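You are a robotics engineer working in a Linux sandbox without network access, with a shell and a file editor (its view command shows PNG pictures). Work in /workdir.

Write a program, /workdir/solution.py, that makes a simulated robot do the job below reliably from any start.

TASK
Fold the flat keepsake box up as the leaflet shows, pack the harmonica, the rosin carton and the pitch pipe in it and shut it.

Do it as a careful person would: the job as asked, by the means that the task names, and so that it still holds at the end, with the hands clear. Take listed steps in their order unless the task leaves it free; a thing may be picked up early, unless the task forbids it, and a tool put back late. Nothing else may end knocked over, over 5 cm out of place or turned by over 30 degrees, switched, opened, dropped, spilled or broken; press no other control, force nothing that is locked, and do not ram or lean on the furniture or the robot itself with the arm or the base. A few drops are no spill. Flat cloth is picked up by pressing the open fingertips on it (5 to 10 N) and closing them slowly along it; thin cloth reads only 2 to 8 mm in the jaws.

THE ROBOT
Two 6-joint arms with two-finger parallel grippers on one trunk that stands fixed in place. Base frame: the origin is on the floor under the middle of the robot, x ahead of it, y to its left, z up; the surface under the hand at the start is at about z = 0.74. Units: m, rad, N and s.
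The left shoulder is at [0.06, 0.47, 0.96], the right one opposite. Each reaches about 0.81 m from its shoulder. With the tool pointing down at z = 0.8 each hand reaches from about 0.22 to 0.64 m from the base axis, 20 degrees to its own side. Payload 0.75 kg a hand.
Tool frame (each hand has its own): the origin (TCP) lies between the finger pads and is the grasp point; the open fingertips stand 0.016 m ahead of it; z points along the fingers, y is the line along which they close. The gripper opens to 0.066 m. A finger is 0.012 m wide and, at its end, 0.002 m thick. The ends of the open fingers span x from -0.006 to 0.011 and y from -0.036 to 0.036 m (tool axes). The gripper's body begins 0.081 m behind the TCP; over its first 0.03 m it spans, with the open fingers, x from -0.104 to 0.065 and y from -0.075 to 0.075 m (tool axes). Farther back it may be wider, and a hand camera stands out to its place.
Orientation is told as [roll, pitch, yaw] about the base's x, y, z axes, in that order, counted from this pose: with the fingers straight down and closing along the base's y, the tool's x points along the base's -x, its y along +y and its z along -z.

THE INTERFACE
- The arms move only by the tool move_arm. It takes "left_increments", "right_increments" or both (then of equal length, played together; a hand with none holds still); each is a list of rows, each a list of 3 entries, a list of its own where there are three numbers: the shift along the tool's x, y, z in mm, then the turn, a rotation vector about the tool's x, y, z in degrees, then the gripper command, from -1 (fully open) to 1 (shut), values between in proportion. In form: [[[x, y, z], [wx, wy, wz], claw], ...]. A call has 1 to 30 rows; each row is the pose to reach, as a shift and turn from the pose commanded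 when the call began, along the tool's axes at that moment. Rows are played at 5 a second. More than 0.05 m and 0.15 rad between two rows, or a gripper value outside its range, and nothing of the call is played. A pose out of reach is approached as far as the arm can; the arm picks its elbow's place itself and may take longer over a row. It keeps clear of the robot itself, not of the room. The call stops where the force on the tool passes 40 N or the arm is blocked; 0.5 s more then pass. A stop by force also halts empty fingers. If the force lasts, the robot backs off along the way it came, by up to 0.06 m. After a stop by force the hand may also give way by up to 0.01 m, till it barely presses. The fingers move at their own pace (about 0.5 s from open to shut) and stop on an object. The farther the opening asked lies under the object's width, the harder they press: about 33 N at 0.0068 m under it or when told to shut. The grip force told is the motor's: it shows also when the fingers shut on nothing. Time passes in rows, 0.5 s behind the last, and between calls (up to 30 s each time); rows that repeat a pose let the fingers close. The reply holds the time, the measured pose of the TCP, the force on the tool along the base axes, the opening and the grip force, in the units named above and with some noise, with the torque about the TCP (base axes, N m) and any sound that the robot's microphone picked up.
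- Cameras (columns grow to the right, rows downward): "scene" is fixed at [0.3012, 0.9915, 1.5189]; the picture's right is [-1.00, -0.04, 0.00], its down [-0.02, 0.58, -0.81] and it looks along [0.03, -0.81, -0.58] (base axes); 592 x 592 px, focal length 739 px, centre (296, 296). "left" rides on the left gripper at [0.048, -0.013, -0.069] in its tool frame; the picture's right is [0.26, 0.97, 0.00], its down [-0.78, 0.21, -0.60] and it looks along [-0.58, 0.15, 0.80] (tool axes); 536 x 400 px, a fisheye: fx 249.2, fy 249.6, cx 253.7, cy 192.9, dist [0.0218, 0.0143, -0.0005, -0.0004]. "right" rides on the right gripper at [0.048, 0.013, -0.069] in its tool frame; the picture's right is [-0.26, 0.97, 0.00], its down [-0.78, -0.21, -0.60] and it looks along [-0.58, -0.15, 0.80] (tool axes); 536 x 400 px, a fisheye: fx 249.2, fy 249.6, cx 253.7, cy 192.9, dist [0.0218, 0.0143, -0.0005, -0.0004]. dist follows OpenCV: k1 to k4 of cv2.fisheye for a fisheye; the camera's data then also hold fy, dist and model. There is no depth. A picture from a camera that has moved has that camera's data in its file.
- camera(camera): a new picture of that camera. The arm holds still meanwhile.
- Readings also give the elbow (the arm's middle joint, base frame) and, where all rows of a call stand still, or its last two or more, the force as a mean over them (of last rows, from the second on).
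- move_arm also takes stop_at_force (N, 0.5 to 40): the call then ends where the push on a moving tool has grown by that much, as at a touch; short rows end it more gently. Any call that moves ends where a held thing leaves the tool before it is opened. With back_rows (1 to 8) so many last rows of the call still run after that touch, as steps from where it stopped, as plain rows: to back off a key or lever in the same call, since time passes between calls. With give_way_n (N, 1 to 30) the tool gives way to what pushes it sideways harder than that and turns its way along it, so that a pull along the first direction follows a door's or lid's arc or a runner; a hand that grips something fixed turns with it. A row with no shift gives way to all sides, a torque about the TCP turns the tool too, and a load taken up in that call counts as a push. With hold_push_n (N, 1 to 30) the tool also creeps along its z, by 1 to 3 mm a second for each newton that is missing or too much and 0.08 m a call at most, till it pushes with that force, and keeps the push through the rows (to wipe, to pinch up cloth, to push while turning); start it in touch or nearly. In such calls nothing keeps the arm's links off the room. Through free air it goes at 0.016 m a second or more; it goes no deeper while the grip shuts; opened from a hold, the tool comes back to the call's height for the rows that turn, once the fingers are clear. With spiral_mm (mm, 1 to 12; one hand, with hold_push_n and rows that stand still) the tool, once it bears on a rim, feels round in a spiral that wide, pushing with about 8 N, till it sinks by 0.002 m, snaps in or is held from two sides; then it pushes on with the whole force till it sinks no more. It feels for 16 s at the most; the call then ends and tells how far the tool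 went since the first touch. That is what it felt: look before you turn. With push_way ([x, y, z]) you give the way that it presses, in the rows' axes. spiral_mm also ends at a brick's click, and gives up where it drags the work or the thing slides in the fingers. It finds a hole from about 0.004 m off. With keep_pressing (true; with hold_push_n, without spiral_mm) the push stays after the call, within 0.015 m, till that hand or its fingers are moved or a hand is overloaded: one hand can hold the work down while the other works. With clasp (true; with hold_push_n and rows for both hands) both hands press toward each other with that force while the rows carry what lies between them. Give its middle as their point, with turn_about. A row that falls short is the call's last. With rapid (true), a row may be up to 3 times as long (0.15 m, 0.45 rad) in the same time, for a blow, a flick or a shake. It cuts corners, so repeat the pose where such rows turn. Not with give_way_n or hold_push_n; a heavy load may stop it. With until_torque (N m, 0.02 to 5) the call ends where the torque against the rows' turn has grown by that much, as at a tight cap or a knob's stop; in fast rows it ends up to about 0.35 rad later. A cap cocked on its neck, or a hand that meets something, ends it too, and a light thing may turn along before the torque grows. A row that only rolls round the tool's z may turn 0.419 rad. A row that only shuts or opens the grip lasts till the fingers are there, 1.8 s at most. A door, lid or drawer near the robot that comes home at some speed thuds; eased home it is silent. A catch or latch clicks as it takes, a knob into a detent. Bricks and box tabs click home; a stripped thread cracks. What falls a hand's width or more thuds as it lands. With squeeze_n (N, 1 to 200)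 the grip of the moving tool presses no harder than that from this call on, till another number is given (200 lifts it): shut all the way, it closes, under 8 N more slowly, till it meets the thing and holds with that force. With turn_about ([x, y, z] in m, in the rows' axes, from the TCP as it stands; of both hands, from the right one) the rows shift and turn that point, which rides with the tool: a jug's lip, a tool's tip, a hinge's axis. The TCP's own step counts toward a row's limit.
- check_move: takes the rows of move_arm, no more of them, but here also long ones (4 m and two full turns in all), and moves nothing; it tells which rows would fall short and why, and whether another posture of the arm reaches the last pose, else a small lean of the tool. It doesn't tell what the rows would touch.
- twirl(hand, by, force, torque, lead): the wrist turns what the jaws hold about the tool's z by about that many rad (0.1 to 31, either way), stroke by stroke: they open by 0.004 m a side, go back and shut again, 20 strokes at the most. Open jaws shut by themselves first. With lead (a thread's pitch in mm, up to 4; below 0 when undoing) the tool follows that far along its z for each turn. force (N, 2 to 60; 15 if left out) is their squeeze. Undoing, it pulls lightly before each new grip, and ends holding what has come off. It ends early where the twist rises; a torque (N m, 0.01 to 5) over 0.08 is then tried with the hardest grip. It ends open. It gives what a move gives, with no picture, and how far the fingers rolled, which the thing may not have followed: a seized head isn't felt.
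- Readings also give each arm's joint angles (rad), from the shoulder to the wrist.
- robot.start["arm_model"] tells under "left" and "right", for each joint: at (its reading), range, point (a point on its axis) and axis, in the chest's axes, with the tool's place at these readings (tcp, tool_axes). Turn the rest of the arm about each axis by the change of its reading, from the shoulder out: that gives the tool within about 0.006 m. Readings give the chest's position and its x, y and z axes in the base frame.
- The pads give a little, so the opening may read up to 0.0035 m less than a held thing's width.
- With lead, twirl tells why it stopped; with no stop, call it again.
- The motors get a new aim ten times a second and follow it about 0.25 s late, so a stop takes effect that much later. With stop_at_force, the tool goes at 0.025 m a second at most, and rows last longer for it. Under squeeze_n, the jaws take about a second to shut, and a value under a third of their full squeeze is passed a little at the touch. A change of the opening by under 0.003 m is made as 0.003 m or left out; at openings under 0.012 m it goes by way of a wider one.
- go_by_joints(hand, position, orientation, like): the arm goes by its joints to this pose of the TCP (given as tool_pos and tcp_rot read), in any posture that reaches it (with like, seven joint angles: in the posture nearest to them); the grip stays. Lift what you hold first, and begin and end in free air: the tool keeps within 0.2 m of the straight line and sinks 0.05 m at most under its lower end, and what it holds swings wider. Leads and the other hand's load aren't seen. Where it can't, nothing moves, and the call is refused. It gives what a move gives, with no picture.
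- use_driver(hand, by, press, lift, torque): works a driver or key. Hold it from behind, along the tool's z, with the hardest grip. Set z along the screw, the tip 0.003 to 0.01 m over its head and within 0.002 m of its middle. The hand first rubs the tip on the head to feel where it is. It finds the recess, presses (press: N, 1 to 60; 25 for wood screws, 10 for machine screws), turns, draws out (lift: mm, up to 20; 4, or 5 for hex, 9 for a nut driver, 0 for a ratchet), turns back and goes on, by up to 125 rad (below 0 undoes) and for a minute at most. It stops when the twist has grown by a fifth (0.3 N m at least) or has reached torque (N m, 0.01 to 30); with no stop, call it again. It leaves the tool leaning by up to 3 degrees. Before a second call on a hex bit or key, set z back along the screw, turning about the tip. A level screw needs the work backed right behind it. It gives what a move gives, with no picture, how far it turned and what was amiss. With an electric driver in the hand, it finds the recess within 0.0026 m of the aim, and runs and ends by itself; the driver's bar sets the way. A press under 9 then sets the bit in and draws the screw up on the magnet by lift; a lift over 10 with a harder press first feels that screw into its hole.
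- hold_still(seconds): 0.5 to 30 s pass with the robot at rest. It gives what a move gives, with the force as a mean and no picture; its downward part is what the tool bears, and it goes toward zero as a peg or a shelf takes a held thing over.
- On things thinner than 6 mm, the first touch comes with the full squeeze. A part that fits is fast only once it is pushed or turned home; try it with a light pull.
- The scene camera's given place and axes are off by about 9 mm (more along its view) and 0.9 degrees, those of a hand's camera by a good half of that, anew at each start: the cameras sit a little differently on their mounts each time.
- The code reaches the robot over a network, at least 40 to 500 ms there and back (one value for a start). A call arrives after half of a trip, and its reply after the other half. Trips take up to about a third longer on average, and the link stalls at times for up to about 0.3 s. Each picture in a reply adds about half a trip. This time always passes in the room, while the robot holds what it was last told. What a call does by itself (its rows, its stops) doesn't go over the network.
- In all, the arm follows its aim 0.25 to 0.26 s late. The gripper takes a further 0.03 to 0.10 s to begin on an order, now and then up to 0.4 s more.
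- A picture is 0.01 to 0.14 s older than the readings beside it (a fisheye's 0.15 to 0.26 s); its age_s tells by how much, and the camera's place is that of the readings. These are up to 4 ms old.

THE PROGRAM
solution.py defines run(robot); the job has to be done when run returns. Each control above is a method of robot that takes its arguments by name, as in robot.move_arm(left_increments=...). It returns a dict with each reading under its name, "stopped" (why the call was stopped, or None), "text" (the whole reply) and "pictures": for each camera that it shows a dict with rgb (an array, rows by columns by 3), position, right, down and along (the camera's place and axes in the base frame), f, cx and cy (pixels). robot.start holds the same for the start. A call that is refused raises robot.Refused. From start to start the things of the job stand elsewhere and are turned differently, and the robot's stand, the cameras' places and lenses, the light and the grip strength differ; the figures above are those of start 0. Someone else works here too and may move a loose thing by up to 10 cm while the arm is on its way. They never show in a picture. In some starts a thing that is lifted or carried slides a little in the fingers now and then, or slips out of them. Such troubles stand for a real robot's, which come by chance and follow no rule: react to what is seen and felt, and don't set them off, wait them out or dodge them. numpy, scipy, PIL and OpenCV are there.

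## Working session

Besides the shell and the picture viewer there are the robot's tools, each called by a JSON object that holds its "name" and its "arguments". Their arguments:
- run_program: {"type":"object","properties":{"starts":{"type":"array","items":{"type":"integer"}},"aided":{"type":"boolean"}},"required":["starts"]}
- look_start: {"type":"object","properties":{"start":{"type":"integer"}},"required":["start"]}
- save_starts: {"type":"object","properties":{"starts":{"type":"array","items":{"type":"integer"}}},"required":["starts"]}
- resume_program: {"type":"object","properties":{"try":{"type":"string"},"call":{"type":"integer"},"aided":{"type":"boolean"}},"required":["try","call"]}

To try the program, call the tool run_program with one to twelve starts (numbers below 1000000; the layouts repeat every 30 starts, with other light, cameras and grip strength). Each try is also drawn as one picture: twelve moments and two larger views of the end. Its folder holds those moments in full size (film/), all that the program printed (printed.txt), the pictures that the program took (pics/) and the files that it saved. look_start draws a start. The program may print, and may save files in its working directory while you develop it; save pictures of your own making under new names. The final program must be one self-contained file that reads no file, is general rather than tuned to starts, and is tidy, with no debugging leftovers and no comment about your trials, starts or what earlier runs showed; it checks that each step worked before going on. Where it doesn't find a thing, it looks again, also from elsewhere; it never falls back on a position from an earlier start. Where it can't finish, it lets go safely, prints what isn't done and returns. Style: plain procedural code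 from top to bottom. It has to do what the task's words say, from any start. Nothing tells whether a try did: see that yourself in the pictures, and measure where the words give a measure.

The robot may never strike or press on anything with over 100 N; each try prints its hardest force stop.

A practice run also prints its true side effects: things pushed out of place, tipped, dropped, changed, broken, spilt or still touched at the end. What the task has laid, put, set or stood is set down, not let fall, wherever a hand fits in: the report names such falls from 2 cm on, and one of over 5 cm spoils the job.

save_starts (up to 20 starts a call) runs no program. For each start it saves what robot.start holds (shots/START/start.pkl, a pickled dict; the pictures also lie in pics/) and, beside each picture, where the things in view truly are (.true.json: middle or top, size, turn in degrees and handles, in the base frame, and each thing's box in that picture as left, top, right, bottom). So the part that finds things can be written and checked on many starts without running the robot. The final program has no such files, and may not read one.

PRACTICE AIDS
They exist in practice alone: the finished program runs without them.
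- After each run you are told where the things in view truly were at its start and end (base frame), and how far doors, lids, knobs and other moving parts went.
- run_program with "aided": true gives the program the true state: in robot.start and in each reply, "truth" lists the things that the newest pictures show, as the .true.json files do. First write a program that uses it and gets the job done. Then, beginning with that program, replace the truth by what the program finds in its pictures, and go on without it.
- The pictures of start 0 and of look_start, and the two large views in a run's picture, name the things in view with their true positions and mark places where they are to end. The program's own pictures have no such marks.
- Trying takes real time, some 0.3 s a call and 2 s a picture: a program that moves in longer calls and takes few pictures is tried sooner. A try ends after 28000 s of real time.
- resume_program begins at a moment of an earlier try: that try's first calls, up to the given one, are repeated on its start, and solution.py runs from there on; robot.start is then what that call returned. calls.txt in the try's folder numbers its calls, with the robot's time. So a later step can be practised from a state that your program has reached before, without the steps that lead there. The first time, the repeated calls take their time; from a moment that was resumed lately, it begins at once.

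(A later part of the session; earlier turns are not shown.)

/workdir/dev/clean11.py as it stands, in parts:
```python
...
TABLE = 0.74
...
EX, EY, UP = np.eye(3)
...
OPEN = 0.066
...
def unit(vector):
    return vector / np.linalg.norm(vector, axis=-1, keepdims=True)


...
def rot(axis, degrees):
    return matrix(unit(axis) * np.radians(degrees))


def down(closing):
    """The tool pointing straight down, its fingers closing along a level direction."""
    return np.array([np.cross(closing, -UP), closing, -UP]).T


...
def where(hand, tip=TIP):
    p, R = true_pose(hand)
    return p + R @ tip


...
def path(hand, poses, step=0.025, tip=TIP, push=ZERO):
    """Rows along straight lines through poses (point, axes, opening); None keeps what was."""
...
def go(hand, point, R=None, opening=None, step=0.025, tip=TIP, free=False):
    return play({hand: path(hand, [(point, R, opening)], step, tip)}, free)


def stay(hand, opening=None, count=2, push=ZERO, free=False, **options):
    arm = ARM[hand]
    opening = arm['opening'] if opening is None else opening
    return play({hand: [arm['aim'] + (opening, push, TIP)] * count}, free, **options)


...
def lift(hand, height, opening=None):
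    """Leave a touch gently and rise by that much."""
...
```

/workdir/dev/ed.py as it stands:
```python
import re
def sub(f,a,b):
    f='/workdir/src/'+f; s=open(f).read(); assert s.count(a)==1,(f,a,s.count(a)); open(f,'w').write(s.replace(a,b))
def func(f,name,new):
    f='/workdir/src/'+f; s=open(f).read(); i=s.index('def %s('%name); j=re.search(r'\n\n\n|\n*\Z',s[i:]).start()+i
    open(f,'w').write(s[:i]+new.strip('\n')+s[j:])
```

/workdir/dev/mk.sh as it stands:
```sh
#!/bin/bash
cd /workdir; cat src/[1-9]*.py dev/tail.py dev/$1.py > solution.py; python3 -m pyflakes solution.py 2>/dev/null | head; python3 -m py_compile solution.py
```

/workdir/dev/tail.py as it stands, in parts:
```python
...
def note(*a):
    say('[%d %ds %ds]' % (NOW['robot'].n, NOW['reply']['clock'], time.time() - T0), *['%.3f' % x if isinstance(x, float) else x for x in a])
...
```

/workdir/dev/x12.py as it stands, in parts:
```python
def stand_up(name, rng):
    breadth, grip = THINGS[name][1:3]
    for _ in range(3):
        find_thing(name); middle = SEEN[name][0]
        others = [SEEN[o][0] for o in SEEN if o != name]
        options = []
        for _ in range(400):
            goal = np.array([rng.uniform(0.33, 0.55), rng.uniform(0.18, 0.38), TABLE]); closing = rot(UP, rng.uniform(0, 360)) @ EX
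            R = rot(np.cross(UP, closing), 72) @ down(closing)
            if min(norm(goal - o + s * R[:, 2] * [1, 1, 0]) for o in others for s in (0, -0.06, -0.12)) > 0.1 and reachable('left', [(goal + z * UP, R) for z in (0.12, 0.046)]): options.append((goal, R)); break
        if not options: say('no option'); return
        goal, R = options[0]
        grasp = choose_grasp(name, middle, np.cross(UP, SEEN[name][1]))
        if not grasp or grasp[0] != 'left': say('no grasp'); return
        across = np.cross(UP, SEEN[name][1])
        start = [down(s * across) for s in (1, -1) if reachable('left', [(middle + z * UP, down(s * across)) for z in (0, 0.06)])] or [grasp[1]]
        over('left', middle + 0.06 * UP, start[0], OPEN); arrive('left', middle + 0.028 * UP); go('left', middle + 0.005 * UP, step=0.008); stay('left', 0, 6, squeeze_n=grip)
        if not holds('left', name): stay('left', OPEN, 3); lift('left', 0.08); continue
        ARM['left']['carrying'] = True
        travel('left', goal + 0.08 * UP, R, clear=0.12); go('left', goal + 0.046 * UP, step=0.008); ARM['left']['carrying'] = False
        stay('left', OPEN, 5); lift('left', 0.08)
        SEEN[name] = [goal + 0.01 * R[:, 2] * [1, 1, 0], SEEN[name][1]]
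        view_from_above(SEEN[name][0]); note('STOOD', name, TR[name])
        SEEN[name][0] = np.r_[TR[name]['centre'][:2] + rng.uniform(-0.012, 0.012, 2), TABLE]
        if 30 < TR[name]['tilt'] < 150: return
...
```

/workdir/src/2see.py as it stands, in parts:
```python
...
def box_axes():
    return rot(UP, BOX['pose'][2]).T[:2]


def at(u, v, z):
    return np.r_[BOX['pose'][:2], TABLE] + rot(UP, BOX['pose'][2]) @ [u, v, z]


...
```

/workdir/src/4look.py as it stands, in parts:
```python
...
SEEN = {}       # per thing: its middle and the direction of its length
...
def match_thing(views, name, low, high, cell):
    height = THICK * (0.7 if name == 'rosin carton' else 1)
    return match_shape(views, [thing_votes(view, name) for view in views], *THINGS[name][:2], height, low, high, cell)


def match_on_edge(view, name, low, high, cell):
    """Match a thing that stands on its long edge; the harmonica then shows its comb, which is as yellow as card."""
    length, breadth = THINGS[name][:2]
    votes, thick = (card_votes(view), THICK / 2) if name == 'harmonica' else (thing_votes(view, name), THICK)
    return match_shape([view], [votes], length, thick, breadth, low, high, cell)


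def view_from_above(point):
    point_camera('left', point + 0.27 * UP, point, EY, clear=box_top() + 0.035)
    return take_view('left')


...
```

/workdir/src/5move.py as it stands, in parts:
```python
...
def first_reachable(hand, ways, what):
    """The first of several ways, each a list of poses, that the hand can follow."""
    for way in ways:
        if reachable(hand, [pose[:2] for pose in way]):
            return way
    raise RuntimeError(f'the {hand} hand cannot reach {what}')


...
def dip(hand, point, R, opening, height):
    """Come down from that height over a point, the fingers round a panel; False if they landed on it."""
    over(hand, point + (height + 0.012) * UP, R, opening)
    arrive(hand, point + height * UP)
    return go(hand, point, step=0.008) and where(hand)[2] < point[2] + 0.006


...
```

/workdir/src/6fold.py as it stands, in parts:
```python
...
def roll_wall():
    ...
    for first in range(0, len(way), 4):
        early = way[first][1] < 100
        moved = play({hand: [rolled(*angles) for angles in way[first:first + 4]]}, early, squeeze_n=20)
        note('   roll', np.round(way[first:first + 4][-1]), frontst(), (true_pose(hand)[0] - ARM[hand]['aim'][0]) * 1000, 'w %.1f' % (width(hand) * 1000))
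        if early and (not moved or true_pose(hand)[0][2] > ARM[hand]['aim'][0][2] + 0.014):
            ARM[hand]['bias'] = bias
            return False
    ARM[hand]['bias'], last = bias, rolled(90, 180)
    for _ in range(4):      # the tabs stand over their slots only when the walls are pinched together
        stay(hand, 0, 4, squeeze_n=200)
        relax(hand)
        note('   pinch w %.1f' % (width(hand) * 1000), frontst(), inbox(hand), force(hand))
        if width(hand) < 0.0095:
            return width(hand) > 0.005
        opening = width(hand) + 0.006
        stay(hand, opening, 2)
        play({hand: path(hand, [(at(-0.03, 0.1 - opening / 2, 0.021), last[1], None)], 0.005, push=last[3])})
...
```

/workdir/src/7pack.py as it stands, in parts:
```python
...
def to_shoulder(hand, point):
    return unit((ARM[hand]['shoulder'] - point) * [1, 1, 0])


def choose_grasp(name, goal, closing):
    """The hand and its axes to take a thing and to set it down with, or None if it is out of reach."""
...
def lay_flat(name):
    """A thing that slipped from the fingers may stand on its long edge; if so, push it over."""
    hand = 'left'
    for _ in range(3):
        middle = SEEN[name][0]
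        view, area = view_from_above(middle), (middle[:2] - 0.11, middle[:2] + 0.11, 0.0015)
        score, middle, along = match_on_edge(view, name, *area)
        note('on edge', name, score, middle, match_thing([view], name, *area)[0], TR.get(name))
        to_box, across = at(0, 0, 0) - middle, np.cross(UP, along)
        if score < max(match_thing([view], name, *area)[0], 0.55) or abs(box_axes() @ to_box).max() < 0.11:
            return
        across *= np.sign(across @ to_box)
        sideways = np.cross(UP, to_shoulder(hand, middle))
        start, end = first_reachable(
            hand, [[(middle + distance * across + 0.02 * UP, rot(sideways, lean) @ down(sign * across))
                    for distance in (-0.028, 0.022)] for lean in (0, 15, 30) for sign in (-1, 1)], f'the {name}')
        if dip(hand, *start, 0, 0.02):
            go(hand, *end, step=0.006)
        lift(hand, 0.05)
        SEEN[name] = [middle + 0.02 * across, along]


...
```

{"name": "run_program", "arguments": {"starts": [180,181,183,185,186,187], "aided": true}}

```text
start 180: the program ran to its end; ended at 384 s after 224 calls; force stops 0; side effects: none; picture: runs/088_start180/film.png
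truly, at the start (base frame, m): flat keepsake box middle [0.373, -0.141, 0.741], turned 159.0 degrees; harmonica middle [0.399, 0.234, 0.749], turned -105.0 degrees; flat keepsake box inside top [0.373, -0.143, 0.743], turned 159.0 degrees; rosin carton middle [0.521, 0.126, 0.749], turned -71.0 degrees; pitch pipe middle [0.269, 0.126, 0.748], turned -51.0 degrees; flat keepsake box right side middle [0.264, -0.1, 0.741], turned to 0.0 degrees (shut 90.0, open 0.0); flat keepsake box front wall middle [0.416, -0.027, 0.741], turned to -0.0 degrees (shut 90.0, open 0.0); flat keepsake box back wall middle [0.33, -0.256, 0.741], turned to -0.0 degrees (shut 90.0, open 0.0); flat keepsake box right front ear middle [0.307, 0.015, 0.741], turned to -0.0 degrees (shut 90.0, open 0.0); flat keepsake box right back ear middle [0.221, -0.214, 0.741], turned to 0.0 degrees (shut 90.0, open 0.0); flat keepsake box wall top middle [0.427, 0.0, 0.741], turned to -0.0 degrees (shut 90.0, open 0.0); flat keepsake box left side middle [0.483, -0.182, 0.741], turned to 0.0 degrees (shut 90.0, open 0.0); flat keepsake box inner wall middle [0.437, 0.027, 0.741], turned to 0.0 degrees (shut 90.0, open 0.0); flat keepsake box left front ear middle [0.526, -0.068, 0.741], turned to -0.0 degrees (shut 90.0, open 0.0); flat keepsake box left back ear middle [0.44, -0.296, 0.741], turned to 0.0 degrees (shut 90.0, open 0.0); flat keepsake box lid middle [0.289, -0.365, 0.741], turned to 0.0 degrees (shut 90.0, open 0.0)
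truly, at the end (base frame, m): flat keepsake box middle [0.373, -0.141, 0.741], turned 159.0 degrees; harmonica middle [0.458, 0.319, 0.749], turned 1.0 degrees; flat keepsake box inside top [0.373, -0.143, 0.743], turned 159.0 degrees; rosin carton middle [0.521, 0.126, 0.749], turned -71.0 degrees; pitch pipe middle [0.269, 0.126, 0.748], turned -51.0 degrees; flat keepsake box lid middle [0.289, -0.365, 0.741], turned to 0.0 degrees (shut 90.0, open 0.0); flat keepsake box lid flap middle [0.25, -0.47, 0.741], turned to 0.0 degrees (shut 90.0, open 0.0); flat keepsake box left lid wing middle [0.388, -0.406, 0.741], turned to 0.0 degrees (shut 90.0, open 0.0); flat keepsake box right lid wing middle [0.188, -0.331, 0.741], turned to 0.0 degrees (shut 90.0, open 0.0); flat keepsake box back wall middle [0.33, -0.256, 0.741], turned to -0.0 degrees (shut 90.0, open 0.0); flat keepsake box left back ear middle [0.44, -0.296, 0.741], turned to 0.0 degrees (shut 90.0, open 0.0); flat keepsake box right back ear middle [0.221, -0.214, 0.741], turned to 0.0 degrees (shut 90.0, open 0.0); flat keepsake box inner wall middle [0.437, 0.027, 0.741], turned to 0.0 degrees (shut 90.0, open 0.0); flat keepsake box wall top middle [0.427, 0.0, 0.741], turned to -0.0 degrees (shut 90.0, open 0.0); flat keepsake box left side middle [0.483, -0.182, 0.741], turned to 0.0 degrees (shut 90.0, open 0.0); flat keepsake box front wall middle [0.416, -0.027, 0.741], turned to -0.0 degrees (shut 90.0, open 0.0)
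truly, parts that move: flat keepsake box right side turns from 90 (shut) to 0 (open) degrees: 0 at the start, 0 to 0 on the way, 0 at the end; flat keepsake box front wall turns from 90 (shut) to 0 (open) degrees: -0 at the start, -0 to -0 on the way, -0 at the end; flat keepsake box back wall turns from 90 (shut) to 0 (open) degrees: -0 at the start, -0 to -0 on the way, -0 at the end; flat keepsake box right front ear turns from 90 (shut) to 0 (open) degrees: -0 at the start, -0 to -0 on the way, -0 at the end; flat keepsake box right back ear turns from 90 (shut) to 0 (open) degrees: 0 at the start, 0 to 0 on the way, 0 at the end; flat keepsake box wall top turns from 90 (shut) to 0 (open) degrees: -0 at the start, -0 to -0 on the way, -0 at the end; flat keepsake box left side turns from 90 (shut) to 0 (open) degrees: 0 at the start, 0 to 0 on the way, 0 at the end; flat keepsake box inner wall turns from 90 (shut) to 0 (open) degrees: 0 at the start, 0 to 0 on the way, 0 at the end
DONE back wall=0 lid=0 flap=0 far wing=0 near wing=0 [  0.373  -0.141 -21.   ]
harmonica 90 -> 0 [ 3. -5.]
rosin carton 0 -> 0 [ 1. -4.]
harmonica 90 -> 180 [ 6. -4.]

start 181: the program ran to its end; ended at 504 s after 268 calls; force stops 0; side effects: harmonica was dropped, not set down; harmonica was let fall 9 cm into its place; picture: runs/088_start181/film.png
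truly, at the start (base frame, m): flat keepsake box middle [0.367, -0.103, 0.741], turned -165.0 degrees; harmonica middle [0.487, 0.155, 0.749], turned -87.0 degrees; flat keepsake box inside top [0.367, -0.104, 0.743], turned -165.0 degrees; rosin carton middle [0.271, 0.169, 0.749], turned 82.0 degrees; pitch pipe middle [0.283, 0.32, 0.748], turned 140.0 degrees; flat keepsake box right front ear middle [0.221, -0.016, 0.741], turned to -0.0 degrees (shut 90.0, open 0.0); flat keepsake box front wall middle [0.334, 0.015, 0.741], turned to -0.0 degrees (shut 90.0, open 0.0); flat keepsake box right side middle [0.254, -0.134, 0.741], turned to 0.0 degrees (shut 90.0, open 0.0); flat keepsake box wall top middle [0.326, 0.043, 0.741], turned to -0.0 degrees (shut 90.0, open 0.0); flat keepsake box inner wall middle [0.319, 0.071, 0.741], turned to 0.0 degrees (shut 90.0, open 0.0); flat keepsake box left front ear middle [0.447, 0.047, 0.741], turned to -0.0 degrees (shut 90.0, open 0.0); flat keepsake box left side middle [0.48, -0.071, 0.741], turned to 0.0 degrees (shut 90.0, open 0.0); flat keepsake box right back ear middle [0.286, -0.251, 0.741], turned to 0.0 degrees (shut 90.0, open 0.0); flat keepsake box back wall middle [0.399, -0.22, 0.741], turned to -0.0 degrees (shut 90.0, open 0.0); flat keepsake box left back ear middle [0.512, -0.189, 0.741], turned to 0.0 degrees (shut 90.0, open 0.0); box leaflet middle [0.661, -0.013, 0.873], turned -96.0 degrees
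truly, at the end (base frame, m): flat keepsake box middle [0.367, -0.103, 0.741], turned -165.0 degrees; harmonica middle [0.376, 0.374, 0.749], turned -96.0 degrees; flat keepsake box inside top [0.367, -0.104, 0.743], turned -165.0 degrees; rosin carton middle [0.436, 0.245, 0.749], turned 23.0 degrees; pitch pipe middle [0.283, 0.32, 0.748], turned 140.0 degrees; flat keepsake box right lid wing middle [0.328, -0.365, 0.741], turned to 0.0 degrees (shut 90.0, open 0.0); flat keepsake box lid flap middle [0.46, -0.442, 0.741], turned to 0.0 degrees (shut 90.0, open 0.0); flat keepsake box lid middle [0.43, -0.333, 0.741], turned to 0.0 degrees (shut 90.0, open 0.0); flat keepsake box right back ear middle [0.286, -0.251, 0.741], turned to 0.0 degrees (shut 90.0, open 0.0); flat keepsake box back wall middle [0.399, -0.22, 0.741], turned to -0.0 degrees (shut 90.0, open 0.0); flat keepsake box left lid wing middle [0.535, -0.308, 0.741], turned to 0.0 degrees (shut 90.0, open 0.0); flat keepsake box inner wall middle [0.319, 0.071, 0.741], turned to 0.0 degrees (shut 90.0, open 0.0); flat keepsake box left front ear middle [0.447, 0.047, 0.741], turned to -0.0 degrees (shut 90.0, open 0.0); flat keepsake box wall top middle [0.326, 0.043, 0.741], turned to -0.0 degrees (shut 90.0, open 0.0); flat keepsake box right side middle [0.254, -0.134, 0.741], turned to 0.0 degrees (shut 90.0, open 0.0); flat keepsake box front wall middle [0.334, 0.015, 0.741], turned to -0.0 degrees (shut 90.0, open 0.0)
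truly, parts that move: flat keepsake box right front ear turns from 90 (shut) to 0 (open) degrees: -0 at the start, -0 to -0 on the way, -0 at the end; flat keepsake box front wall turns from 90 (shut) to 0 (open) degrees: -0 at the start, -0 to -0 on the way, -0 at the end; flat keepsake box right side turns from 90 (shut) to 0 (open) degrees: 0 at the start, 0 to 0 on the way, 0 at the end; flat keepsake box wall top turns from 90 (shut) to 0 (open) degrees: -0 at the start, -0 to -0 on the way, -0 at the end; flat keepsake box inner wall turns from 90 (shut) to 0 (open) degrees: 0 at the start, 0 to 0 on the way, 0 at the end; flat keepsake box left front ear turns from 90 (shut) to 0 (open) degrees: -0 at the start, -0 to -0 on the way, -0 at the end; flat keepsake box left side turns from 90 (shut) to 0 (open) degrees: 0 at the start, 0 to 0 on the way, 0 at the end; flat keepsake box right back ear turns from 90 (shut) to 0 (open) degrees: 0 at the start, 0 to 0 on the way, 0 at the end
DONE back wall=0 lid=0 flap=0 far wing=0 near wing=0 [ 0.367 -0.103 15.   ]
harmonica 0 -> 0 [-7.  6.]
rosin carton 0 -> 0 [-9.  7.]
harmonica 0 -> 0 [-10.   4.]

start 183: the program ran to its end; ended at 553 s after 351 calls; force stops 0; side effects: harmonica on the floor; rosin on the floor; harmonica was dropped, not set down; rosin was dropped, not set down; rosin carton was let fall 73 cm into its place; picture: runs/088_start183/film.png
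truly, at the start (base frame, m): flat keepsake box middle [0.394, -0.153, 0.741], turned -174.0 degrees; harmonica middle [0.548, 0.129, 0.749], turned -175.0 degrees; flat keepsake box inside top [0.394, -0.155, 0.743], turned -174.0 degrees; rosin carton middle [0.328, 0.147, 0.749], turned 12.0 degrees; pitch pipe middle [0.407, 0.17, 0.748], turned 77.0 degrees; flat keepsake box inner wall middle [0.374, 0.025, 0.741], turned to 0.0 degrees (shut 90.0, open 0.0); flat keepsake box wall top middle [0.377, -0.003, 0.741], turned to -0.0 degrees (shut 90.0, open 0.0); flat keepsake box front wall middle [0.38, -0.032, 0.741], turned to -0.0 degrees (shut 90.0, open 0.0); flat keepsake box right side middle [0.277, -0.166, 0.741], turned to 0.0 degrees (shut 90.0, open 0.0); flat keepsake box left front ear middle [0.497, -0.019, 0.741], turned to -0.0 degrees (shut 90.0, open 0.0); flat keepsake box right front ear middle [0.264, -0.044, 0.741], turned to -0.0 degrees (shut 90.0, open 0.0); flat keepsake box right back ear middle [0.29, -0.287, 0.741], turned to 0.0 degrees (shut 90.0, open 0.0); flat keepsake box back wall middle [0.407, -0.275, 0.741], turned to -0.0 degrees (shut 90.0, open 0.0); flat keepsake box left side middle [0.51, -0.141, 0.741], turned to 0.0 degrees (shut 90.0, open 0.0); flat keepsake box left back ear middle [0.523, -0.262, 0.741], turned to 0.0 degrees (shut 90.0, open 0.0); flat keepsake box right lid wing middle [0.313, -0.406, 0.741], turned to 0.0 degrees (shut 90.0, open 0.0)
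truly, at the end (base frame, m): flat keepsake box middle [0.394, -0.153, 0.741], turned -174.0 degrees; flat keepsake box inside top [0.394, -0.155, 0.743], turned -174.0 degrees; flat keepsake box right lid wing middle [0.313, -0.406, 0.741], turned to 0.0 degrees (shut 90.0, open 0.0); flat keepsake box lid middle [0.419, -0.391, 0.741], turned to 0.0 degrees (shut 90.0, open 0.0); flat keepsake box right back ear middle [0.29, -0.287, 0.741], turned to 0.0 degrees (shut 90.0, open 0.0); flat keepsake box lid flap middle [0.431, -0.503, 0.741], turned to 0.0 degrees (shut 90.0, open 0.0); flat keepsake box back wall middle [0.407, -0.275, 0.741], turned to -0.0 degrees (shut 90.0, open 0.0); flat keepsake box left lid wing middle [0.526, -0.383, 0.741], turned to 0.0 degrees (shut 90.0, open 0.0); flat keepsake box right side middle [0.277, -0.166, 0.741], turned to 0.0 degrees (shut 90.0, open 0.0); flat keepsake box left back ear middle [0.523, -0.262, 0.741], turned to 0.0 degrees (shut 90.0, open 0.0); flat keepsake box inner wall middle [0.374, 0.025, 0.741], turned to 0.0 degrees (shut 90.0, open 0.0); flat keepsake box wall top middle [0.377, -0.003, 0.741], turned to -0.0 degrees (shut 90.0, open 0.0); flat keepsake box front wall middle [0.38, -0.032, 0.741], turned to -0.0 degrees (shut 90.0, open 0.0); flat keepsake box left side middle [0.51, -0.141, 0.741], turned to 0.0 degrees (shut 90.0, open 0.0); flat keepsake box right front ear middle [0.264, -0.044, 0.741], turned to -0.0 degrees (shut 90.0, open 0.0)
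truly, parts that move: flat keepsake box inner wall turns from 90 (shut) to 0 (open) degrees: 0 at the start, 0 to 0 on the way, 0 at the end; flat keepsake box wall top turns from 90 (shut) to 0 (open) degrees: -0 at the start, -0 to -0 on the way, -0 at the end; flat keepsake box front wall turns from 90 (shut) to 0 (open) degrees: -0 at the start, -0 to -0 on the way, -0 at the end; flat keepsake box right side turns from 90 (shut) to 0 (open) degrees: 0 at the start, 0 to 0 on the way, 0 at the end; flat keepsake box left front ear turns from 90 (shut) to 0 (open) degrees: -0 at the start, -0 to -0 on the way, -0 at the end; flat keepsake box right front ear turns from 90 (shut) to 0 (open) degrees: -0 at the start, -0 to -0 on the way, -0 at the end; flat keepsake box right back ear turns from 90 (shut) to 0 (open) degrees: 0 at the start, 0 to 0 on the way, 0 at the end; flat keepsake box back wall turns from 90 (shut) to 0 (open) degrees: -0 at the start, -0 to -0 on the way, -0 at the end
DONE back wall=0 lid=0 flap=0 far wing=0 near wing=0 [ 0.394 -0.153  6.   ]
harmonica 90 -> 90 [ 217. -688.]
rosin carton ERROR the rosin carton was not found
  return _methods._mean(a, axis=axis, dtype=dtype,
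  ret = ret.dtype.type(ret / rcount)
harmonica ERROR the harmonica was not found

start 185: the program ran to its end; ended at 548 s after 276 calls; force stops 0; side effects: none; picture: runs/088_start185/film.png
truly, at the start (base frame, m): flat keepsake box middle [0.328, -0.158, 0.741], turned -175.0 degrees; harmonica middle [0.484, 0.183, 0.749], turned 78.0 degrees; flat keepsake box inside top [0.328, -0.159, 0.743], turned -175.0 degrees; rosin carton middle [0.355, 0.29, 0.749], turned 174.0 degrees; pitch pipe middle [0.283, 0.122, 0.748], turned 171.0 degrees; flat keepsake box front wall middle [0.317, -0.036, 0.741], turned to -0.0 degrees (shut 90.0, open 0.0); flat keepsake box wall top middle [0.314, -0.007, 0.741], turned to -0.0 degrees (shut 90.0, open 0.0); flat keepsake box right front ear middle [0.2, -0.046, 0.741], turned to -0.0 degrees (shut 90.0, open 0.0); flat keepsake box inner wall middle [0.312, 0.021, 0.741], turned to 0.0 degrees (shut 90.0, open 0.0); flat keepsake box right side middle [0.211, -0.168, 0.741], turned to 0.0 degrees (shut 90.0, open 0.0); flat keepsake box left front ear middle [0.433, -0.025, 0.741], turned to -0.0 degrees (shut 90.0, open 0.0); flat keepsake box left side middle [0.444, -0.147, 0.741], turned to 0.0 degrees (shut 90.0, open 0.0); flat keepsake box back wall middle [0.339, -0.279, 0.741], turned to -0.0 degrees (shut 90.0, open 0.0); flat keepsake box right back ear middle [0.222, -0.289, 0.741], turned to 0.0 degrees (shut 90.0, open 0.0); flat keepsake box left back ear middle [0.455, -0.268, 0.741], turned to 0.0 degrees (shut 90.0, open 0.0)
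truly, at the end (base frame, m): flat keepsake box middle [0.328, -0.158, 0.741], turned -175.0 degrees; harmonica middle [0.435, 0.133, 0.753], turned 142.0 degrees; flat keepsake box inside top [0.328, -0.159, 0.743], turned -175.0 degrees; rosin carton middle [0.367, 0.329, 0.749], turned -12.0 degrees; pitch pipe middle [0.283, 0.122, 0.748], turned 171.0 degrees; flat keepsake box left side middle [0.444, -0.147, 0.741], turned to 0.0 degrees (shut 90.0, open 0.0); flat keepsake box left front ear middle [0.433, -0.025, 0.741], turned to -0.0 degrees (shut 90.0, open 0.0); box leaflet middle [0.679, -0.171, 0.873], turned -90.0 degrees; flat keepsake box left back ear middle [0.455, -0.268, 0.741], turned to 0.0 degrees (shut 90.0, open 0.0); flat keepsake box lid middle [0.349, -0.396, 0.741], turned to 0.0 degrees (shut 90.0, open 0.0); flat keepsake box right lid wing middle [0.243, -0.409, 0.741], turned to 0.0 degrees (shut 90.0, open 0.0); flat keepsake box lid flap middle [0.359, -0.508, 0.741], turned to 0.0 degrees (shut 90.0, open 0.0); flat keepsake box front wall middle [0.317, -0.036, 0.741], turned to -0.0 degrees (shut 90.0, open 0.0); flat keepsake box back wall middle [0.339, -0.279, 0.741], turned to -0.0 degrees (shut 90.0, open 0.0); flat keepsake box wall top middle [0.314, -0.007, 0.741], turned to -0.0 degrees (shut 90.0, open 0.0); flat keepsake box left lid wing middle [0.456, -0.39, 0.741], turned to 0.0 degrees (shut 90.0, open 0.0)
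truly, parts that move: flat keepsake box front wall turns from 90 (shut) to 0 (open) degrees: -0 at the start, -0 to -0 on the way, -0 at the end; flat keepsake box wall top turns from 90 (shut) to 0 (open) degrees: -0 at the start, -0 to -0 on the way, -0 at the end; flat keepsake box right front ear turns from 90 (shut) to 0 (open) degrees: -0 at the start, -0 to -0 on the way, -0 at the end; flat keepsake box inner wall turns from 90 (shut) to 0 (open) degrees: 0 at the start, 0 to 0 on the way, 0 at the end; flat keepsake box right side turns from 90 (shut) to 0 (open) degrees: 0 at the start, 0 to 0 on the way, 0 at the end; flat keepsake box left front ear turns from 90 (shut) to 0 (open) degrees: -0 at the start, -0 to -0 on the way, -0 at the end; flat keepsake box left side turns from 90 (shut) to 0 (open) degrees: 0 at the start, 0 to 0 on the way, 0 at the end; flat keepsake box back wall turns from 90 (shut) to 0 (open) degrees: -0 at the start, -0 to -0 on the way, -0 at the end
DONE back wall=0 lid=0 flap=0 far wing=0 near wing=0 [ 0.328 -0.158  5.   ]
harmonica 90 -> 90 [ 156. -346.]
rosin carton 0 -> 0 [1. 1.]
harmonica 90 -> 90 [ 170. -502.]

start 186: the program ran to its end; ended at 513 s after 309 calls; force stops 0; side effects: harmonica on the floor; harmonica was dropped, not set down; harmonica was let fall 74 cm into its place; picture: runs/088_start186/film.png
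truly, at the start (base frame, m): flat keepsake box middle [0.453, -0.253, 0.741], turned 169.0 degrees; harmonica middle [0.565, 0.125, 0.749], turned -166.0 degrees; flat keepsake box inside top [0.452, -0.254, 0.743], turned 169.0 degrees; rosin carton middle [0.31, 0.124, 0.749], turned 160.0 degrees; pitch pipe middle [0.54, 0.013, 0.748], turned -60.0 degrees; flat keepsake box right side middle [0.337, -0.231, 0.741], turned to 0.0 degrees (shut 90.0, open 0.0); flat keepsake box right back ear middle [0.315, -0.351, 0.741], turned to 0.0 degrees (shut 90.0, open 0.0); flat keepsake box back wall middle [0.43, -0.373, 0.741], turned to -0.0 degrees (shut 90.0, open 0.0); flat keepsake box right front ear middle [0.36, -0.111, 0.741], turned to -0.0 degrees (shut 90.0, open 0.0); flat keepsake box front wall middle [0.475, -0.132, 0.741], turned to -0.0 degrees (shut 90.0, open 0.0); flat keepsake box left side middle [0.568, -0.274, 0.741], turned to 0.0 degrees (shut 90.0, open 0.0); flat keepsake box wall top middle [0.48, -0.104, 0.741], turned to -0.0 degrees (shut 90.0, open 0.0); flat keepsake box left back ear middle [0.545, -0.394, 0.741], turned to 0.0 degrees (shut 90.0, open 0.0); flat keepsake box inner wall middle [0.486, -0.076, 0.741], turned to 0.0 degrees (shut 90.0, open 0.0); flat keepsake box lid middle [0.408, -0.488, 0.741], turned to 0.0 degrees (shut 90.0, open 0.0); flat keepsake box right lid wing middle [0.303, -0.471, 0.741], turned to 0.0 degrees (shut 90.0, open 0.0)
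truly, at the end (base frame, m): flat keepsake box middle [0.453, -0.253, 0.741], turned 169.0 degrees; flat keepsake box inside top [0.452, -0.254, 0.743], turned 169.0 degrees; pitch pipe middle [0.54, 0.013, 0.748], turned -60.0 degrees; flat keepsake box right lid wing middle [0.303, -0.471, 0.741], turned to 0.0 degrees (shut 90.0, open 0.0); flat keepsake box right back ear middle [0.315, -0.351, 0.741], turned to 0.0 degrees (shut 90.0, open 0.0); flat keepsake box lid middle [0.408, -0.488, 0.741], turned to 0.0 degrees (shut 90.0, open 0.0); flat keepsake box back wall middle [0.43, -0.373, 0.741], turned to -0.0 degrees (shut 90.0, open 0.0); flat keepsake box right side middle [0.337, -0.231, 0.741], turned to 0.0 degrees (shut 90.0, open 0.0); flat keepsake box lid flap middle [0.388, -0.598, 0.741], turned to 0.0 degrees (shut 90.0, open 0.0); flat keepsake box left lid wing middle [0.513, -0.511, 0.741], turned to 0.0 degrees (shut 90.0, open 0.0); flat keepsake box left back ear middle [0.545, -0.394, 0.741], turned to 0.0 degrees (shut 90.0, open 0.0); flat keepsake box left side middle [0.568, -0.274, 0.741], turned to 0.0 degrees (shut 90.0, open 0.0); flat keepsake box right front ear middle [0.36, -0.111, 0.741], turned to -0.0 degrees (shut 90.0, open 0.0); flat keepsake box front wall middle [0.475, -0.132, 0.741], turned to -0.0 degrees (shut 90.0, open 0.0); flat keepsake box wall top middle [0.48, -0.104, 0.741], turned to -0.0 degrees (shut 90.0, open 0.0)
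truly, parts that move: flat keepsake box right side turns from 90 (shut) to 0 (open) degrees: 0 at the start, 0 to 0 on the way, 0 at the end; flat keepsake box right back ear turns from 90 (shut) to 0 (open) degrees: 0 at the start, 0 to 0 on the way, 0 at the end; flat keepsake box back wall turns from 90 (shut) to 0 (open) degrees: -0 at the start, -0 to -0 on the way, -0 at the end; flat keepsake box right front ear turns from 90 (shut) to 0 (open) degrees: -0 at the start, -0 to -0 on the way, -0 at the end; flat keepsake box front wall turns from 90 (shut) to 0 (open) degrees: -0 at the start, -0 to -0 on the way, -0 at the end; flat keepsake box left side turns from 90 (shut) to 0 (open) degrees: 0 at the start, 0 to 0 on the way, 0 at the end; flat keepsake box wall top turns from 90 (shut) to 0 (open) degrees: -0 at the start, -0 to -0 on the way, -0 at the end; flat keepsake box left back ear turns from 90 (shut) to 0 (open) degrees: 0 at the start, 0 to 0 on the way, 0 at the end
DONE back wall=0 lid=0 flap=0 far wing=0 near wing=0 [  0.453  -0.253 -11.   ]
harmonica 0 -> 0 [2. 2.]
rosin carton 0 -> 0 [1. 0.]
harmonica ERROR the harmonica was not found

start 187: the program ran to its end; ended at 184 s after 129 calls; force stops 0; side effects: none; picture: runs/088_start187/film.png
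truly, at the start (base frame, m): flat keepsake box middle [0.469, -0.229, 0.741], turned 178.0 degrees; harmonica middle [0.629, 0.1, 0.749], turned -113.0 degrees; flat keepsake box inside top [0.469, -0.231, 0.743], turned 178.0 degrees; rosin carton middle [0.551, 0.075, 0.749], turned -156.0 degrees; pitch pipe middle [0.663, 0.234, 0.748], turned 153.0 degrees; flat keepsake box right side middle [0.352, -0.226, 0.741], turned to 0.0 degrees (shut 90.0, open 0.0); flat keepsake box right front ear middle [0.356, -0.104, 0.741], turned to -0.0 degrees (shut 90.0, open 0.0); flat keepsake box front wall middle [0.473, -0.107, 0.741], turned to -0.0 degrees (shut 90.0, open 0.0); flat keepsake box wall top middle [0.473, -0.078, 0.741], turned to -0.0 degrees (shut 90.0, open 0.0); flat keepsake box right back ear middle [0.349, -0.348, 0.741], turned to 0.0 degrees (shut 90.0, open 0.0); flat keepsake box inner wall middle [0.474, -0.05, 0.741], turned to 0.0 degrees (shut 90.0, open 0.0); flat keepsake box back wall middle [0.466, -0.352, 0.741], turned to -0.0 degrees (shut 90.0, open 0.0); folded recital t-shirt middle [0.509, 0.893, 0.792], turned -90.0 degrees; flat keepsake box left side middle [0.586, -0.233, 0.741], turned to 0.0 degrees (shut 90.0, open 0.0); folded recital t-shirt middle [0.51, 0.888, 0.771], turned -89.0 degrees; flat keepsake box left front ear middle [0.59, -0.11, 0.741], turned to -0.0 degrees (shut 90.0, open 0.0)
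truly, at the end (base frame, m): flat keepsake box middle [0.469, -0.229, 0.741], turned 178.0 degrees; harmonica middle [0.629, 0.1, 0.749], turned -113.0 degrees; flat keepsake box inside top [0.469, -0.231, 0.743], turned 178.0 degrees; rosin carton middle [0.551, 0.075, 0.749], turned -156.0 degrees; pitch pipe middle [0.663, 0.234, 0.748], turned 153.0 degrees; flat keepsake box right lid wing middle [0.355, -0.469, 0.741], turned to 0.0 degrees (shut 90.0, open 0.0); flat keepsake box inner wall middle [0.474, -0.05, 0.741], turned to 0.0 degrees (shut 90.0, open 0.0); flat keepsake box right back ear middle [0.349, -0.348, 0.741], turned to 0.0 degrees (shut 90.0, open 0.0); flat keepsake box wall top middle [0.473, -0.078, 0.741], turned to -0.0 degrees (shut 90.0, open 0.0); flat keepsake box left front ear middle [0.59, -0.11, 0.741], turned to -0.0 degrees (shut 90.0, open 0.0); flat keepsake box front wall middle [0.473, -0.107, 0.741], turned to -0.0 degrees (shut 90.0, open 0.0); flat keepsake box lid middle [0.463, -0.468, 0.741], turned to 0.0 degrees (shut 90.0, open 0.0); flat keepsake box back wall middle [0.466, -0.352, 0.741], turned to -0.0 degrees (shut 90.0, open 0.0); flat keepsake box right side middle [0.352, -0.226, 0.741], turned to 0.0 degrees (shut 90.0, open 0.0); flat keepsake box lid flap middle [0.459, -0.581, 0.741], turned to 0.0 degrees (shut 90.0, open 0.0); flat keepsake box right front ear middle [0.356, -0.104, 0.741], turned to -0.0 degrees (shut 90.0, open 0.0)
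truly, parts that move: flat keepsake box right side turns from 90 (shut) to 0 (open) degrees: 0 at the start, 0 to 0 on the way, 0 at the end; flat keepsake box right front ear turns from 90 (shut) to 0 (open) degrees: -0 at the start, -0 to -0 on the way, -0 at the end; flat keepsake box front wall turns from 90 (shut) to 0 (open) degrees: -0 at the start, -0 to -0 on the way, -0 at the end; flat keepsake box wall top turns from 90 (shut) to 0 (open) degrees: -0 at the start, -0 to -0 on the way, -0 at the end; flat keepsake box right back ear turns from 90 (shut) to 0 (open) degrees: 0 at the start, 0 to 0 on the way, 0 at the end; flat keepsake box inner wall turns from 90 (shut) to 0 (open) degrees: 0 at the start, 0 to 0 on the way, 0 at the end; flat keepsake box back wall turns from 90 (shut) to 0 (open) degrees: -0 at the start, -0 to -0 on the way, -0 at the end; flat keepsake box left side turns from 90 (shut) to 0 (open) degrees: 0 at the start, 0 to 0 on the way, 0 at the end
DONE back wall=0 lid=0 flap=0 far wing=0 near wing=0 [ 0.469 -0.229 -2.   ]
harmonica 0 -> 0 [ 1. -5.]
rosin carton 0 -> 0 [ 1. -3.]
harmonica 0 -> 0 [ 1. -5.]
```

```bash
cd /workdir && for s in 180 183 185; do echo == $s; sed -n '/CHECKPOINT room/,$p' runs/088_start$s/notes.txt | grep -v "^  File\|^    " | sed "s/'name': //; s/'size': \[[^]]*\], //; s/, 'foot_top.*//" | cut -c1-200 | head -40; done
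```

```text
== 180
[100 154s 107s] CHECKPOINT room
[105 163s 113s] hover harmonica 0.8517851 [0.4  0.23 0.74] [0.399, 0.234, 0.749]
[118 194s 134s] STOOD harmonica {'harmonica', 'centre': [0.361, 0.207, 0.753], 'yaw': 161.0, 'tilt': 90
[121 197s 136s] on edge harmonica 0.8050861 [0.363 0.205 0.74 ] 0.3848027 {'harmonica', 'centre': [0.361, 0.207, 0.753], 'yaw': 161.0, 'tilt': 90
[130 214s 147s] on edge harmonica 0.31917438 [0.361 0.076 0.74 ] 0.69464964 {'harmonica', 'centre': [0.353, 0.184, 0.749], 'yaw': 161.0, 'tilt': 0
[133 217s 149s] hover harmonica 0.70280445 [0.356 0.179 0.74 ] [0.353, 0.184, 0.749]
[136 225s 154s] hover rosin carton 0.88068324 [0.522 0.122 0.74 ] [0.521, 0.126, 0.749]
no grasp
[139 227s 156s] on edge rosin carton 0.6338267 [0.516 0.12  0.74 ] 0.8843313 {'rosin carton', 'centre': [0.521, 0.126, 0.749], 'yaw': -71.0, 'tilt': 0
[142 230s 159s] hover rosin carton 0.881424 [0.522 0.122 0.74 ] [0.521, 0.126, 0.749]
[145 235s 162s] hover harmonica 0.8035046 [0.356 0.179 0.74 ] [0.353, 0.184, 0.749]
[158 264s 184s] STOOD harmonica {'harmonica', 'centre': [0.451, 0.231, 0.749], 'yaw': -20.0, 'tilt': 0
[161 266s 186s] hover harmonica 0.77469873 [0.455 0.229 0.74 ] [0.451, 0.231, 0.749]
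[175 300s 214s] STOOD harmonica {'harmonica', 'centre': [0.334, 0.286, 0.749], 'yaw': 156.0, 'tilt': 0
[178 303s 217s] hover harmonica 0.7195496 [0.338 0.282 0.74 ] [0.334, 0.286, 0.749]
[191 330s 239s] STOOD harmonica {'harmonica', 'centre': [0.457, 0.344, 0.753], 'yaw': 2.0, 'tilt': 90
[194 333s 241s] on edge harmonica 0.8069331 [0.461 0.341 0.74 ] 0.4360388 {'harmonica', 'centre': [0.457, 0.344, 0.753], 'yaw': 2.0, 'tilt': 90
[203 351s 254s] on edge harmonica 0.74856097 [0.486 0.414 0.74 ] 0.674946 {'harmonica', 'centre': [0.458, 0.319, 0.749], 'yaw': 1.0, 'tilt': 180
[212 366s 263s] on edge harmonica 0.7541603 [0.503 0.464 0.74 ] 0.72662055 {'harmonica', 'centre': [0.458, 0.319, 0.749], 'yaw': 1.0, 'tilt': 180
[221 380s 271s] hover harmonica 0.56641746 [0.46  0.315 0.74 ] [0.458, 0.319, 0.749]
[224 383s 274s] hover harmonica 0.67375696 [0.464 0.315 0.74 ] [0.458, 0.319, 0.749]
== 183
[100 147s 101s] CHECKPOINT room
[105 159s 108s] hover harmonica 0.76985466 [0.552 0.126 0.74 ] [0.548, 0.129, 0.749]
   ODD 113 ['heard: thud'] [[-2.9, 2.3, 3.4], [3.1, 0.6, 0.5]] stand_up>stay
[117 182s 124s] STOOD harmonica {'harmonica', 'centre': [0.434, 0.471, 0.013], 'yaw': -69.0, 'tilt': 90
[120 189s 129s] on edge harmonica 0.75815547 [0.481 0.498 0.74 ] 0.3641231 {'harmonica', 'centre': [0.434, 0.471, 0.013], 'yaw': -69.0, 'tilt': 90
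[129 203s 137s] on edge harmonica 0.7515208 [0.516 0.506 0.74 ] 0.37190938 {'harmonica', 'centre': [0.434, 0.471, 0.013], 'yaw': -69.0, 'tilt': 90
[138 216s 145s] on edge harmonica 0.7580717 [0.541 0.512 0.74 ] 0.3763483 {'harmonica', 'centre': [0.434, 0.471, 0.013], 'yaw': -69.0, 'tilt': 90
[147 230s 153s] hover harmonica 0.37801608 [0.675 0.533 0.74 ] [0.434, 0.471, 0.013]
[162 251s 168s] survey harmonica 0.55700403 [ 0.654 -0.194  0.74 ]
[165 258s 172s] hover harmonica 0.5356767 [ 0.631 -0.341  0.74 ] [0.434, 0.471, 0.013]
[168 261s 174s] hover harmonica 0.49876013 [ 0.631 -0.329  0.74 ] [0.434, 0.471, 0.013]
[183 284s 190s] survey harmonica 0.58262914 [0.375 0.499 0.74 ]
[186 289s 193s] hover harmonica 0.38463318 [0.332 0.538 0.74 ] [0.434, 0.471, 0.013]
[201 309s 208s] survey harmonica 0.592029 [ 0.654 -0.194  0.74 ]
[204 317s 214s] hover harmonica 0.54078436 [ 0.651 -0.216  0.74 ] [0.434, 0.471, 0.013]
[207 324s 219s] hover rosin carton 0.85765797 [0.331 0.145 0.74 ] [0.328, 0.147, 0.749]
   ODD 216 ['heard: thud'] [[9.5, 2.7, -7.5], [-0.2, -0.5, -0.8]] stand_up>lift
[219 349s 238s] STOOD rosin carton {'rosin carton', 'centre': [0.374, 0.421, 0.009], 'yaw': 37.0, 'tilt': 180
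[222 352s 241s] hover rosin carton 0.28184667 [0.442 0.58  0.74 ] [0.374, 0.421, 0.009]
[237 372s 256s] survey rosin carton 0.2587793 [ 0.216 -0.041  0.74 ]
[240 375s 258s] hover rosin carton 0.34556797 [0.276 0.107 0.74 ] [0.374, 0.421, 0.009]
[255 395s 272s] survey rosin carton 0.35590678 [0.18  0.304 0.74 ]
[258 400s 275s] hover rosin carton 0.344475 [0.238 0.453 0.74 ] [0.374, 0.421, 0.009]
[273 420s 290s] survey rosin carton 0.24848391 [ 0.201 -0.044  0.74 ]
[276 424s 292s] hover rosin carton 0.34439993 [0.261 0.104 0.74 ] [0.374, 0.421, 0.009]
Traceback (most recent call last):
RuntimeError: the rosin carton was not found

[287 446s 304s] hover harmonica -inf None [0.434, 0.471, 0.013]
[302 469s 318s] survey harmonica 0.6278373 [0.735 0.499 0.74 ]
[306 478s 323s] hover harmonica 0.38152832 [0.768 0.531 0.74 ] [0.434, 0.471, 0.013]
[322 503s 339s] survey harmonica 0.6074526 [0.396 0.499 0.74 ]
[325 508s 342s] hover harmonica 0.3827687 [0.351 0.538 0.74 ] [0.434, 0.471, 0.013]
[340 529s 355s] survey harmonica 0.58777153 [ 0.654 -0.197  0.74 ]
[343 536s 359s] hover harmonica -inf None [0.434, 0.471, 0.013]
Traceback (most recent call last):
RuntimeError: the harmonica was not found

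== 185
[100 179s 117s] CHECKPOINT room
[105 190s 123s] hover harmonica 0.8651907 [0.483 0.185 0.74 ] [0.484, 0.183, 0.749]
[118 227s 149s] STOOD harmonica {'harmonica', 'centre': [0.499, 0.214, 0.753], 'yaw': 142.0, 'tilt': 90
[121 230s 151s] on edge harmonica 0.85533977 [0.5   0.216 0.74 ] 0.3382582 {'harmonica', 'centre': [0.499, 0.214, 0.753], 'yaw': 142.0, 'tilt': 90
[130 249s 163s] on edge harmonica 0.8459699 [0.477 0.188 0.74 ] 0.38395545 {'harmonica', 'centre': [0.477, 0.187, 0.753], 'yaw': 142.0, 'tilt': 90
[139 266s 175s] on edge harmonica 0.85783166 [0.457 0.161 0.74 ] 0.4031197 {'harmonica', 'centre': [0.456, 0.16, 0.753], 'yaw': 141.0, 'tilt': 90
[148 282s 186s] hover harmonica 0.4258884 [0.372 0.176 0.74 ] [0.435, 0.133, 0.753]
[163 307s 205s] survey harmonica 0.64559734 [ 0.588 -0.2    0.74 ]
[166 315s 211s] hover harmonica 0.56068224 [ 0.591 -0.213  0.74 ] [0.435, 0.133, 0.753]
[169 322s 215s] hover rosin carton 0.88388467 [0.355 0.292 0.74 ] [0.355, 0.29, 0.749]
[181 351s 237s] STOOD rosin carton {'rosin carton', 'centre': [0.531, 0.261, 0.749], 'yaw': 114.0, 'tilt': 0
[184 354s 240s] hover rosin carton 0.88262486 [0.531 0.264 0.74 ] [0.531, 0.261, 0.749]
[198 396s 269s] STOOD rosin carton {'rosin carton', 'centre': [0.397, 0.329, 0.749], 'yaw': 23.0, 'tilt': 0
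[201 399s 271s] hover rosin carton 0.876268 [0.398 0.332 0.74 ] [0.397, 0.329, 0.749]
[213 427s 290s] STOOD rosin carton {'rosin carton', 'centre': [0.367, 0.329, 0.749], 'yaw': -12.0, 'tilt': 0
[216 431s 292s] on edge rosin carton 0.6478551 [0.369 0.337 0.74 ] 0.8869328 {'rosin carton', 'centre': [0.367, 0.329, 0.749], 'yaw': -12.0, 'tilt': 0
[219 434s 295s] hover rosin carton 0.88844424 [0.368 0.33  0.74 ] [0.367, 0.329, 0.749]
[223 446s 301s] hover harmonica 0.59243697 [ 0.59  -0.362  0.74 ] [0.435, 0.133, 0.753]
[226 450s 303s] hover harmonica 0.515696 [ 0.605 -0.369  0.74 ] [0.435, 0.133, 0.753]
[242 483s 322s] survey harmonica 0.6369241 [ 0.588 -0.2    0.74 ]
[245 491s 327s] hover harmonica 0.55787444 [ 0.591 -0.213  0.74 ] [0.435, 0.133, 0.753]
no grasp
[248 494s 330s] on edge harmonica 0.53699106 [ 0.621 -0.289  0.74 ] 0.5949624 {'harmonica', 'centre': [0.435, 0.133, 0.753], 'yaw': 142.0, 'tilt': 90
[251 498s 332s] hover harmonica 0.5910575 [ 0.59  -0.363  0.74 ] [0.435, 0.133, 0.753]
[254 502s 335s] hover harmonica 0.50633776 [ 0.603 -0.366  0.74 ] [0.435, 0.133, 0.753]
[270 535s 355s] survey harmonica 0.6356117 [ 0.588 -0.2    0.74 ]
[273 543s 360s] hover harmonica 0.56010324 [ 0.588 -0.35   0.74 ] [0.435, 0.133, 0.753]
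[276 546s 363s] hover harmonica 0.51218426 [ 0.605 -0.369  0.74 ] [0.435, 0.133, 0.753]
```

```bash
cd /workdir && for n in harmonica "rosin carton" "pitch pipe"; do echo "$n survey:" $(grep -h "survey $n" runs/0[78][0-7]_*/notes.txt | sed "s/.*survey $n //" | cut -c1-4 | sort | uniq -c | head -9 | awk '{printf "%s x%s, ",$2,$1}'); echo "$n hover:" $(grep -h "hover $n" runs/08[0-7]_*/notes.txt | sed "s/.*hover $n //" | cut -c1-4 | sort | uniq -c | head -14 | awk '{printf "%s x%s, ",$2,$1}'); done
cat > /tmp/e.py <<'E'
import sys; sys.path.insert(0,'/workdir/dev')
from ed import *
func('7pack.py','lay_flat','''def lay_flat(name):
    """A thing that slipped from the fingers may stand on its long edge; if so, tip it over with a rising stroke."""
    hand = 'left'
    for _ in range(4):
        middle = SEEN[name][0]
        view, area = view_from_above(middle), (middle[:2] - 0.075, middle[:2] + 0.075, 0.0015)
        score, middle, along = match_on_edge(view, name, *area)
        note('on edge', name, score, middle, match_thing([view], name, *area)[0], TR.get(name))
        to_box, across = at(0, 0, 0) - middle, np.cross(UP, along)
        if score < max(match_thing([view], name, *area)[0] + 0.1, 0.6) or abs(box_axes() @ to_box).max() < 0.11:
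            return
        across *= np.sign(across @ to_box)
        sideways = np.cross(UP, to_shoulder(hand, middle))
        stroke = middle - 0.03 * across + 0.007 * UP, middle + 0.02 * across + 0.032 * UP
        start, end = first_reachable(hand, [[(point, rot(sideways, lean) @ down(sign * across)) for point in stroke]
                                            for lean in (0, 15, 30) for sign in (-1, 1)], f'the {name}')
        if dip(hand, *start, 0, 0.03):
            go(hand, *end, step=0.005)
        lift(hand, 0.05)
        SEEN[name] = [middle + 0.025 * across, along]
''')
E
python3 /tmp/e.py
python3 - <<'E'
s=open('/workdir/dev/x12.py').read()
s=s.replace("rng.uniform(0.33, 0.55), rng.uniform(0.18, 0.38)","rng.uniform(0.35, 0.55), rng.uniform(0.15, 0.28)")
s=s.replace("stay('left', OPEN, 5); lift('left', 0.08)","stay('left', breadth + 0.008, 3); go('left', where('left') - 0.05 * unit(R[:, 2] * [1, 1, 0]), step=0.012); lift('left', 0.08)")
s=s.replace("choose_grasp(name, middle, np.cross(UP, SEEN[name][1]))","choose_grasp(name, np.array([0.42, 0.2, TABLE]), EX)")
s=s.replace("for _ in range(3):","for _ in range(4):")
s=s.replace("stay('left', breadth + 0.008, 3); go('left', where('left') - 0.05 * unit(R[:, 2] * [1, 1, 0]), step=0.012)","stay('left', OPEN, 5); go('left', where('left') - 0.03 * unit(R[:, 2] * [1, 1, 0]), step=0.012)")
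open('/workdir/dev/x12.py','w').write(s)
E
dev/mk.sh x12
```

```text
harmonica survey: 0.43 x1, 0.44 x2, 0.45 x1, 0.52 x1, 0.53 x1, 0.57 x1, 0.62 x1, 0.78 x1, 0.79 x3,
harmonica hover: 0.31 x1, 0.38 x1, 0.49 x1, 0.50 x1, 0.52 x2, 0.54 x11, 0.55 x1, 0.56 x1, 0.57 x1, 0.58 x1, 0.60 x1, 0.61 x2, 0.63 x1, 0.66 x1,
rosin carton survey: 0.36 x2, 0.38 x1, 0.43 x1, 0.76 x2, 0.80 x1, 0.82 x10, 0.83 x11, 0.84 x12, 0.85 x10,
rosin carton hover: 0.34 x1, 0.46 x1, 0.48 x1, 0.52 x1, 0.53 x2, 0.54 x1, 0.60 x1, 0.65 x1, 0.71 x1, 0.73 x1, 0.74 x1, 0.75 x1, 0.78 x2, 0.79 x3,
pitch pipe survey: 0.57 x1, 0.58 x2, 0.59 x1, 0.60 x1, 0.63 x1, 0.67 x2, 0.68 x2, 0.69 x1, 0.70 x1,
pitch pipe hover: 0.24 x1, 0.60 x1, 0.64 x1, 0.67 x1, 0.70 x3, 0.71 x2, 0.72 x2, 0.73 x1, 0.74 x2, 0.75 x3, 0.76 x8, 0.77 x13, 0.78 x7, 0.79 x17,
```

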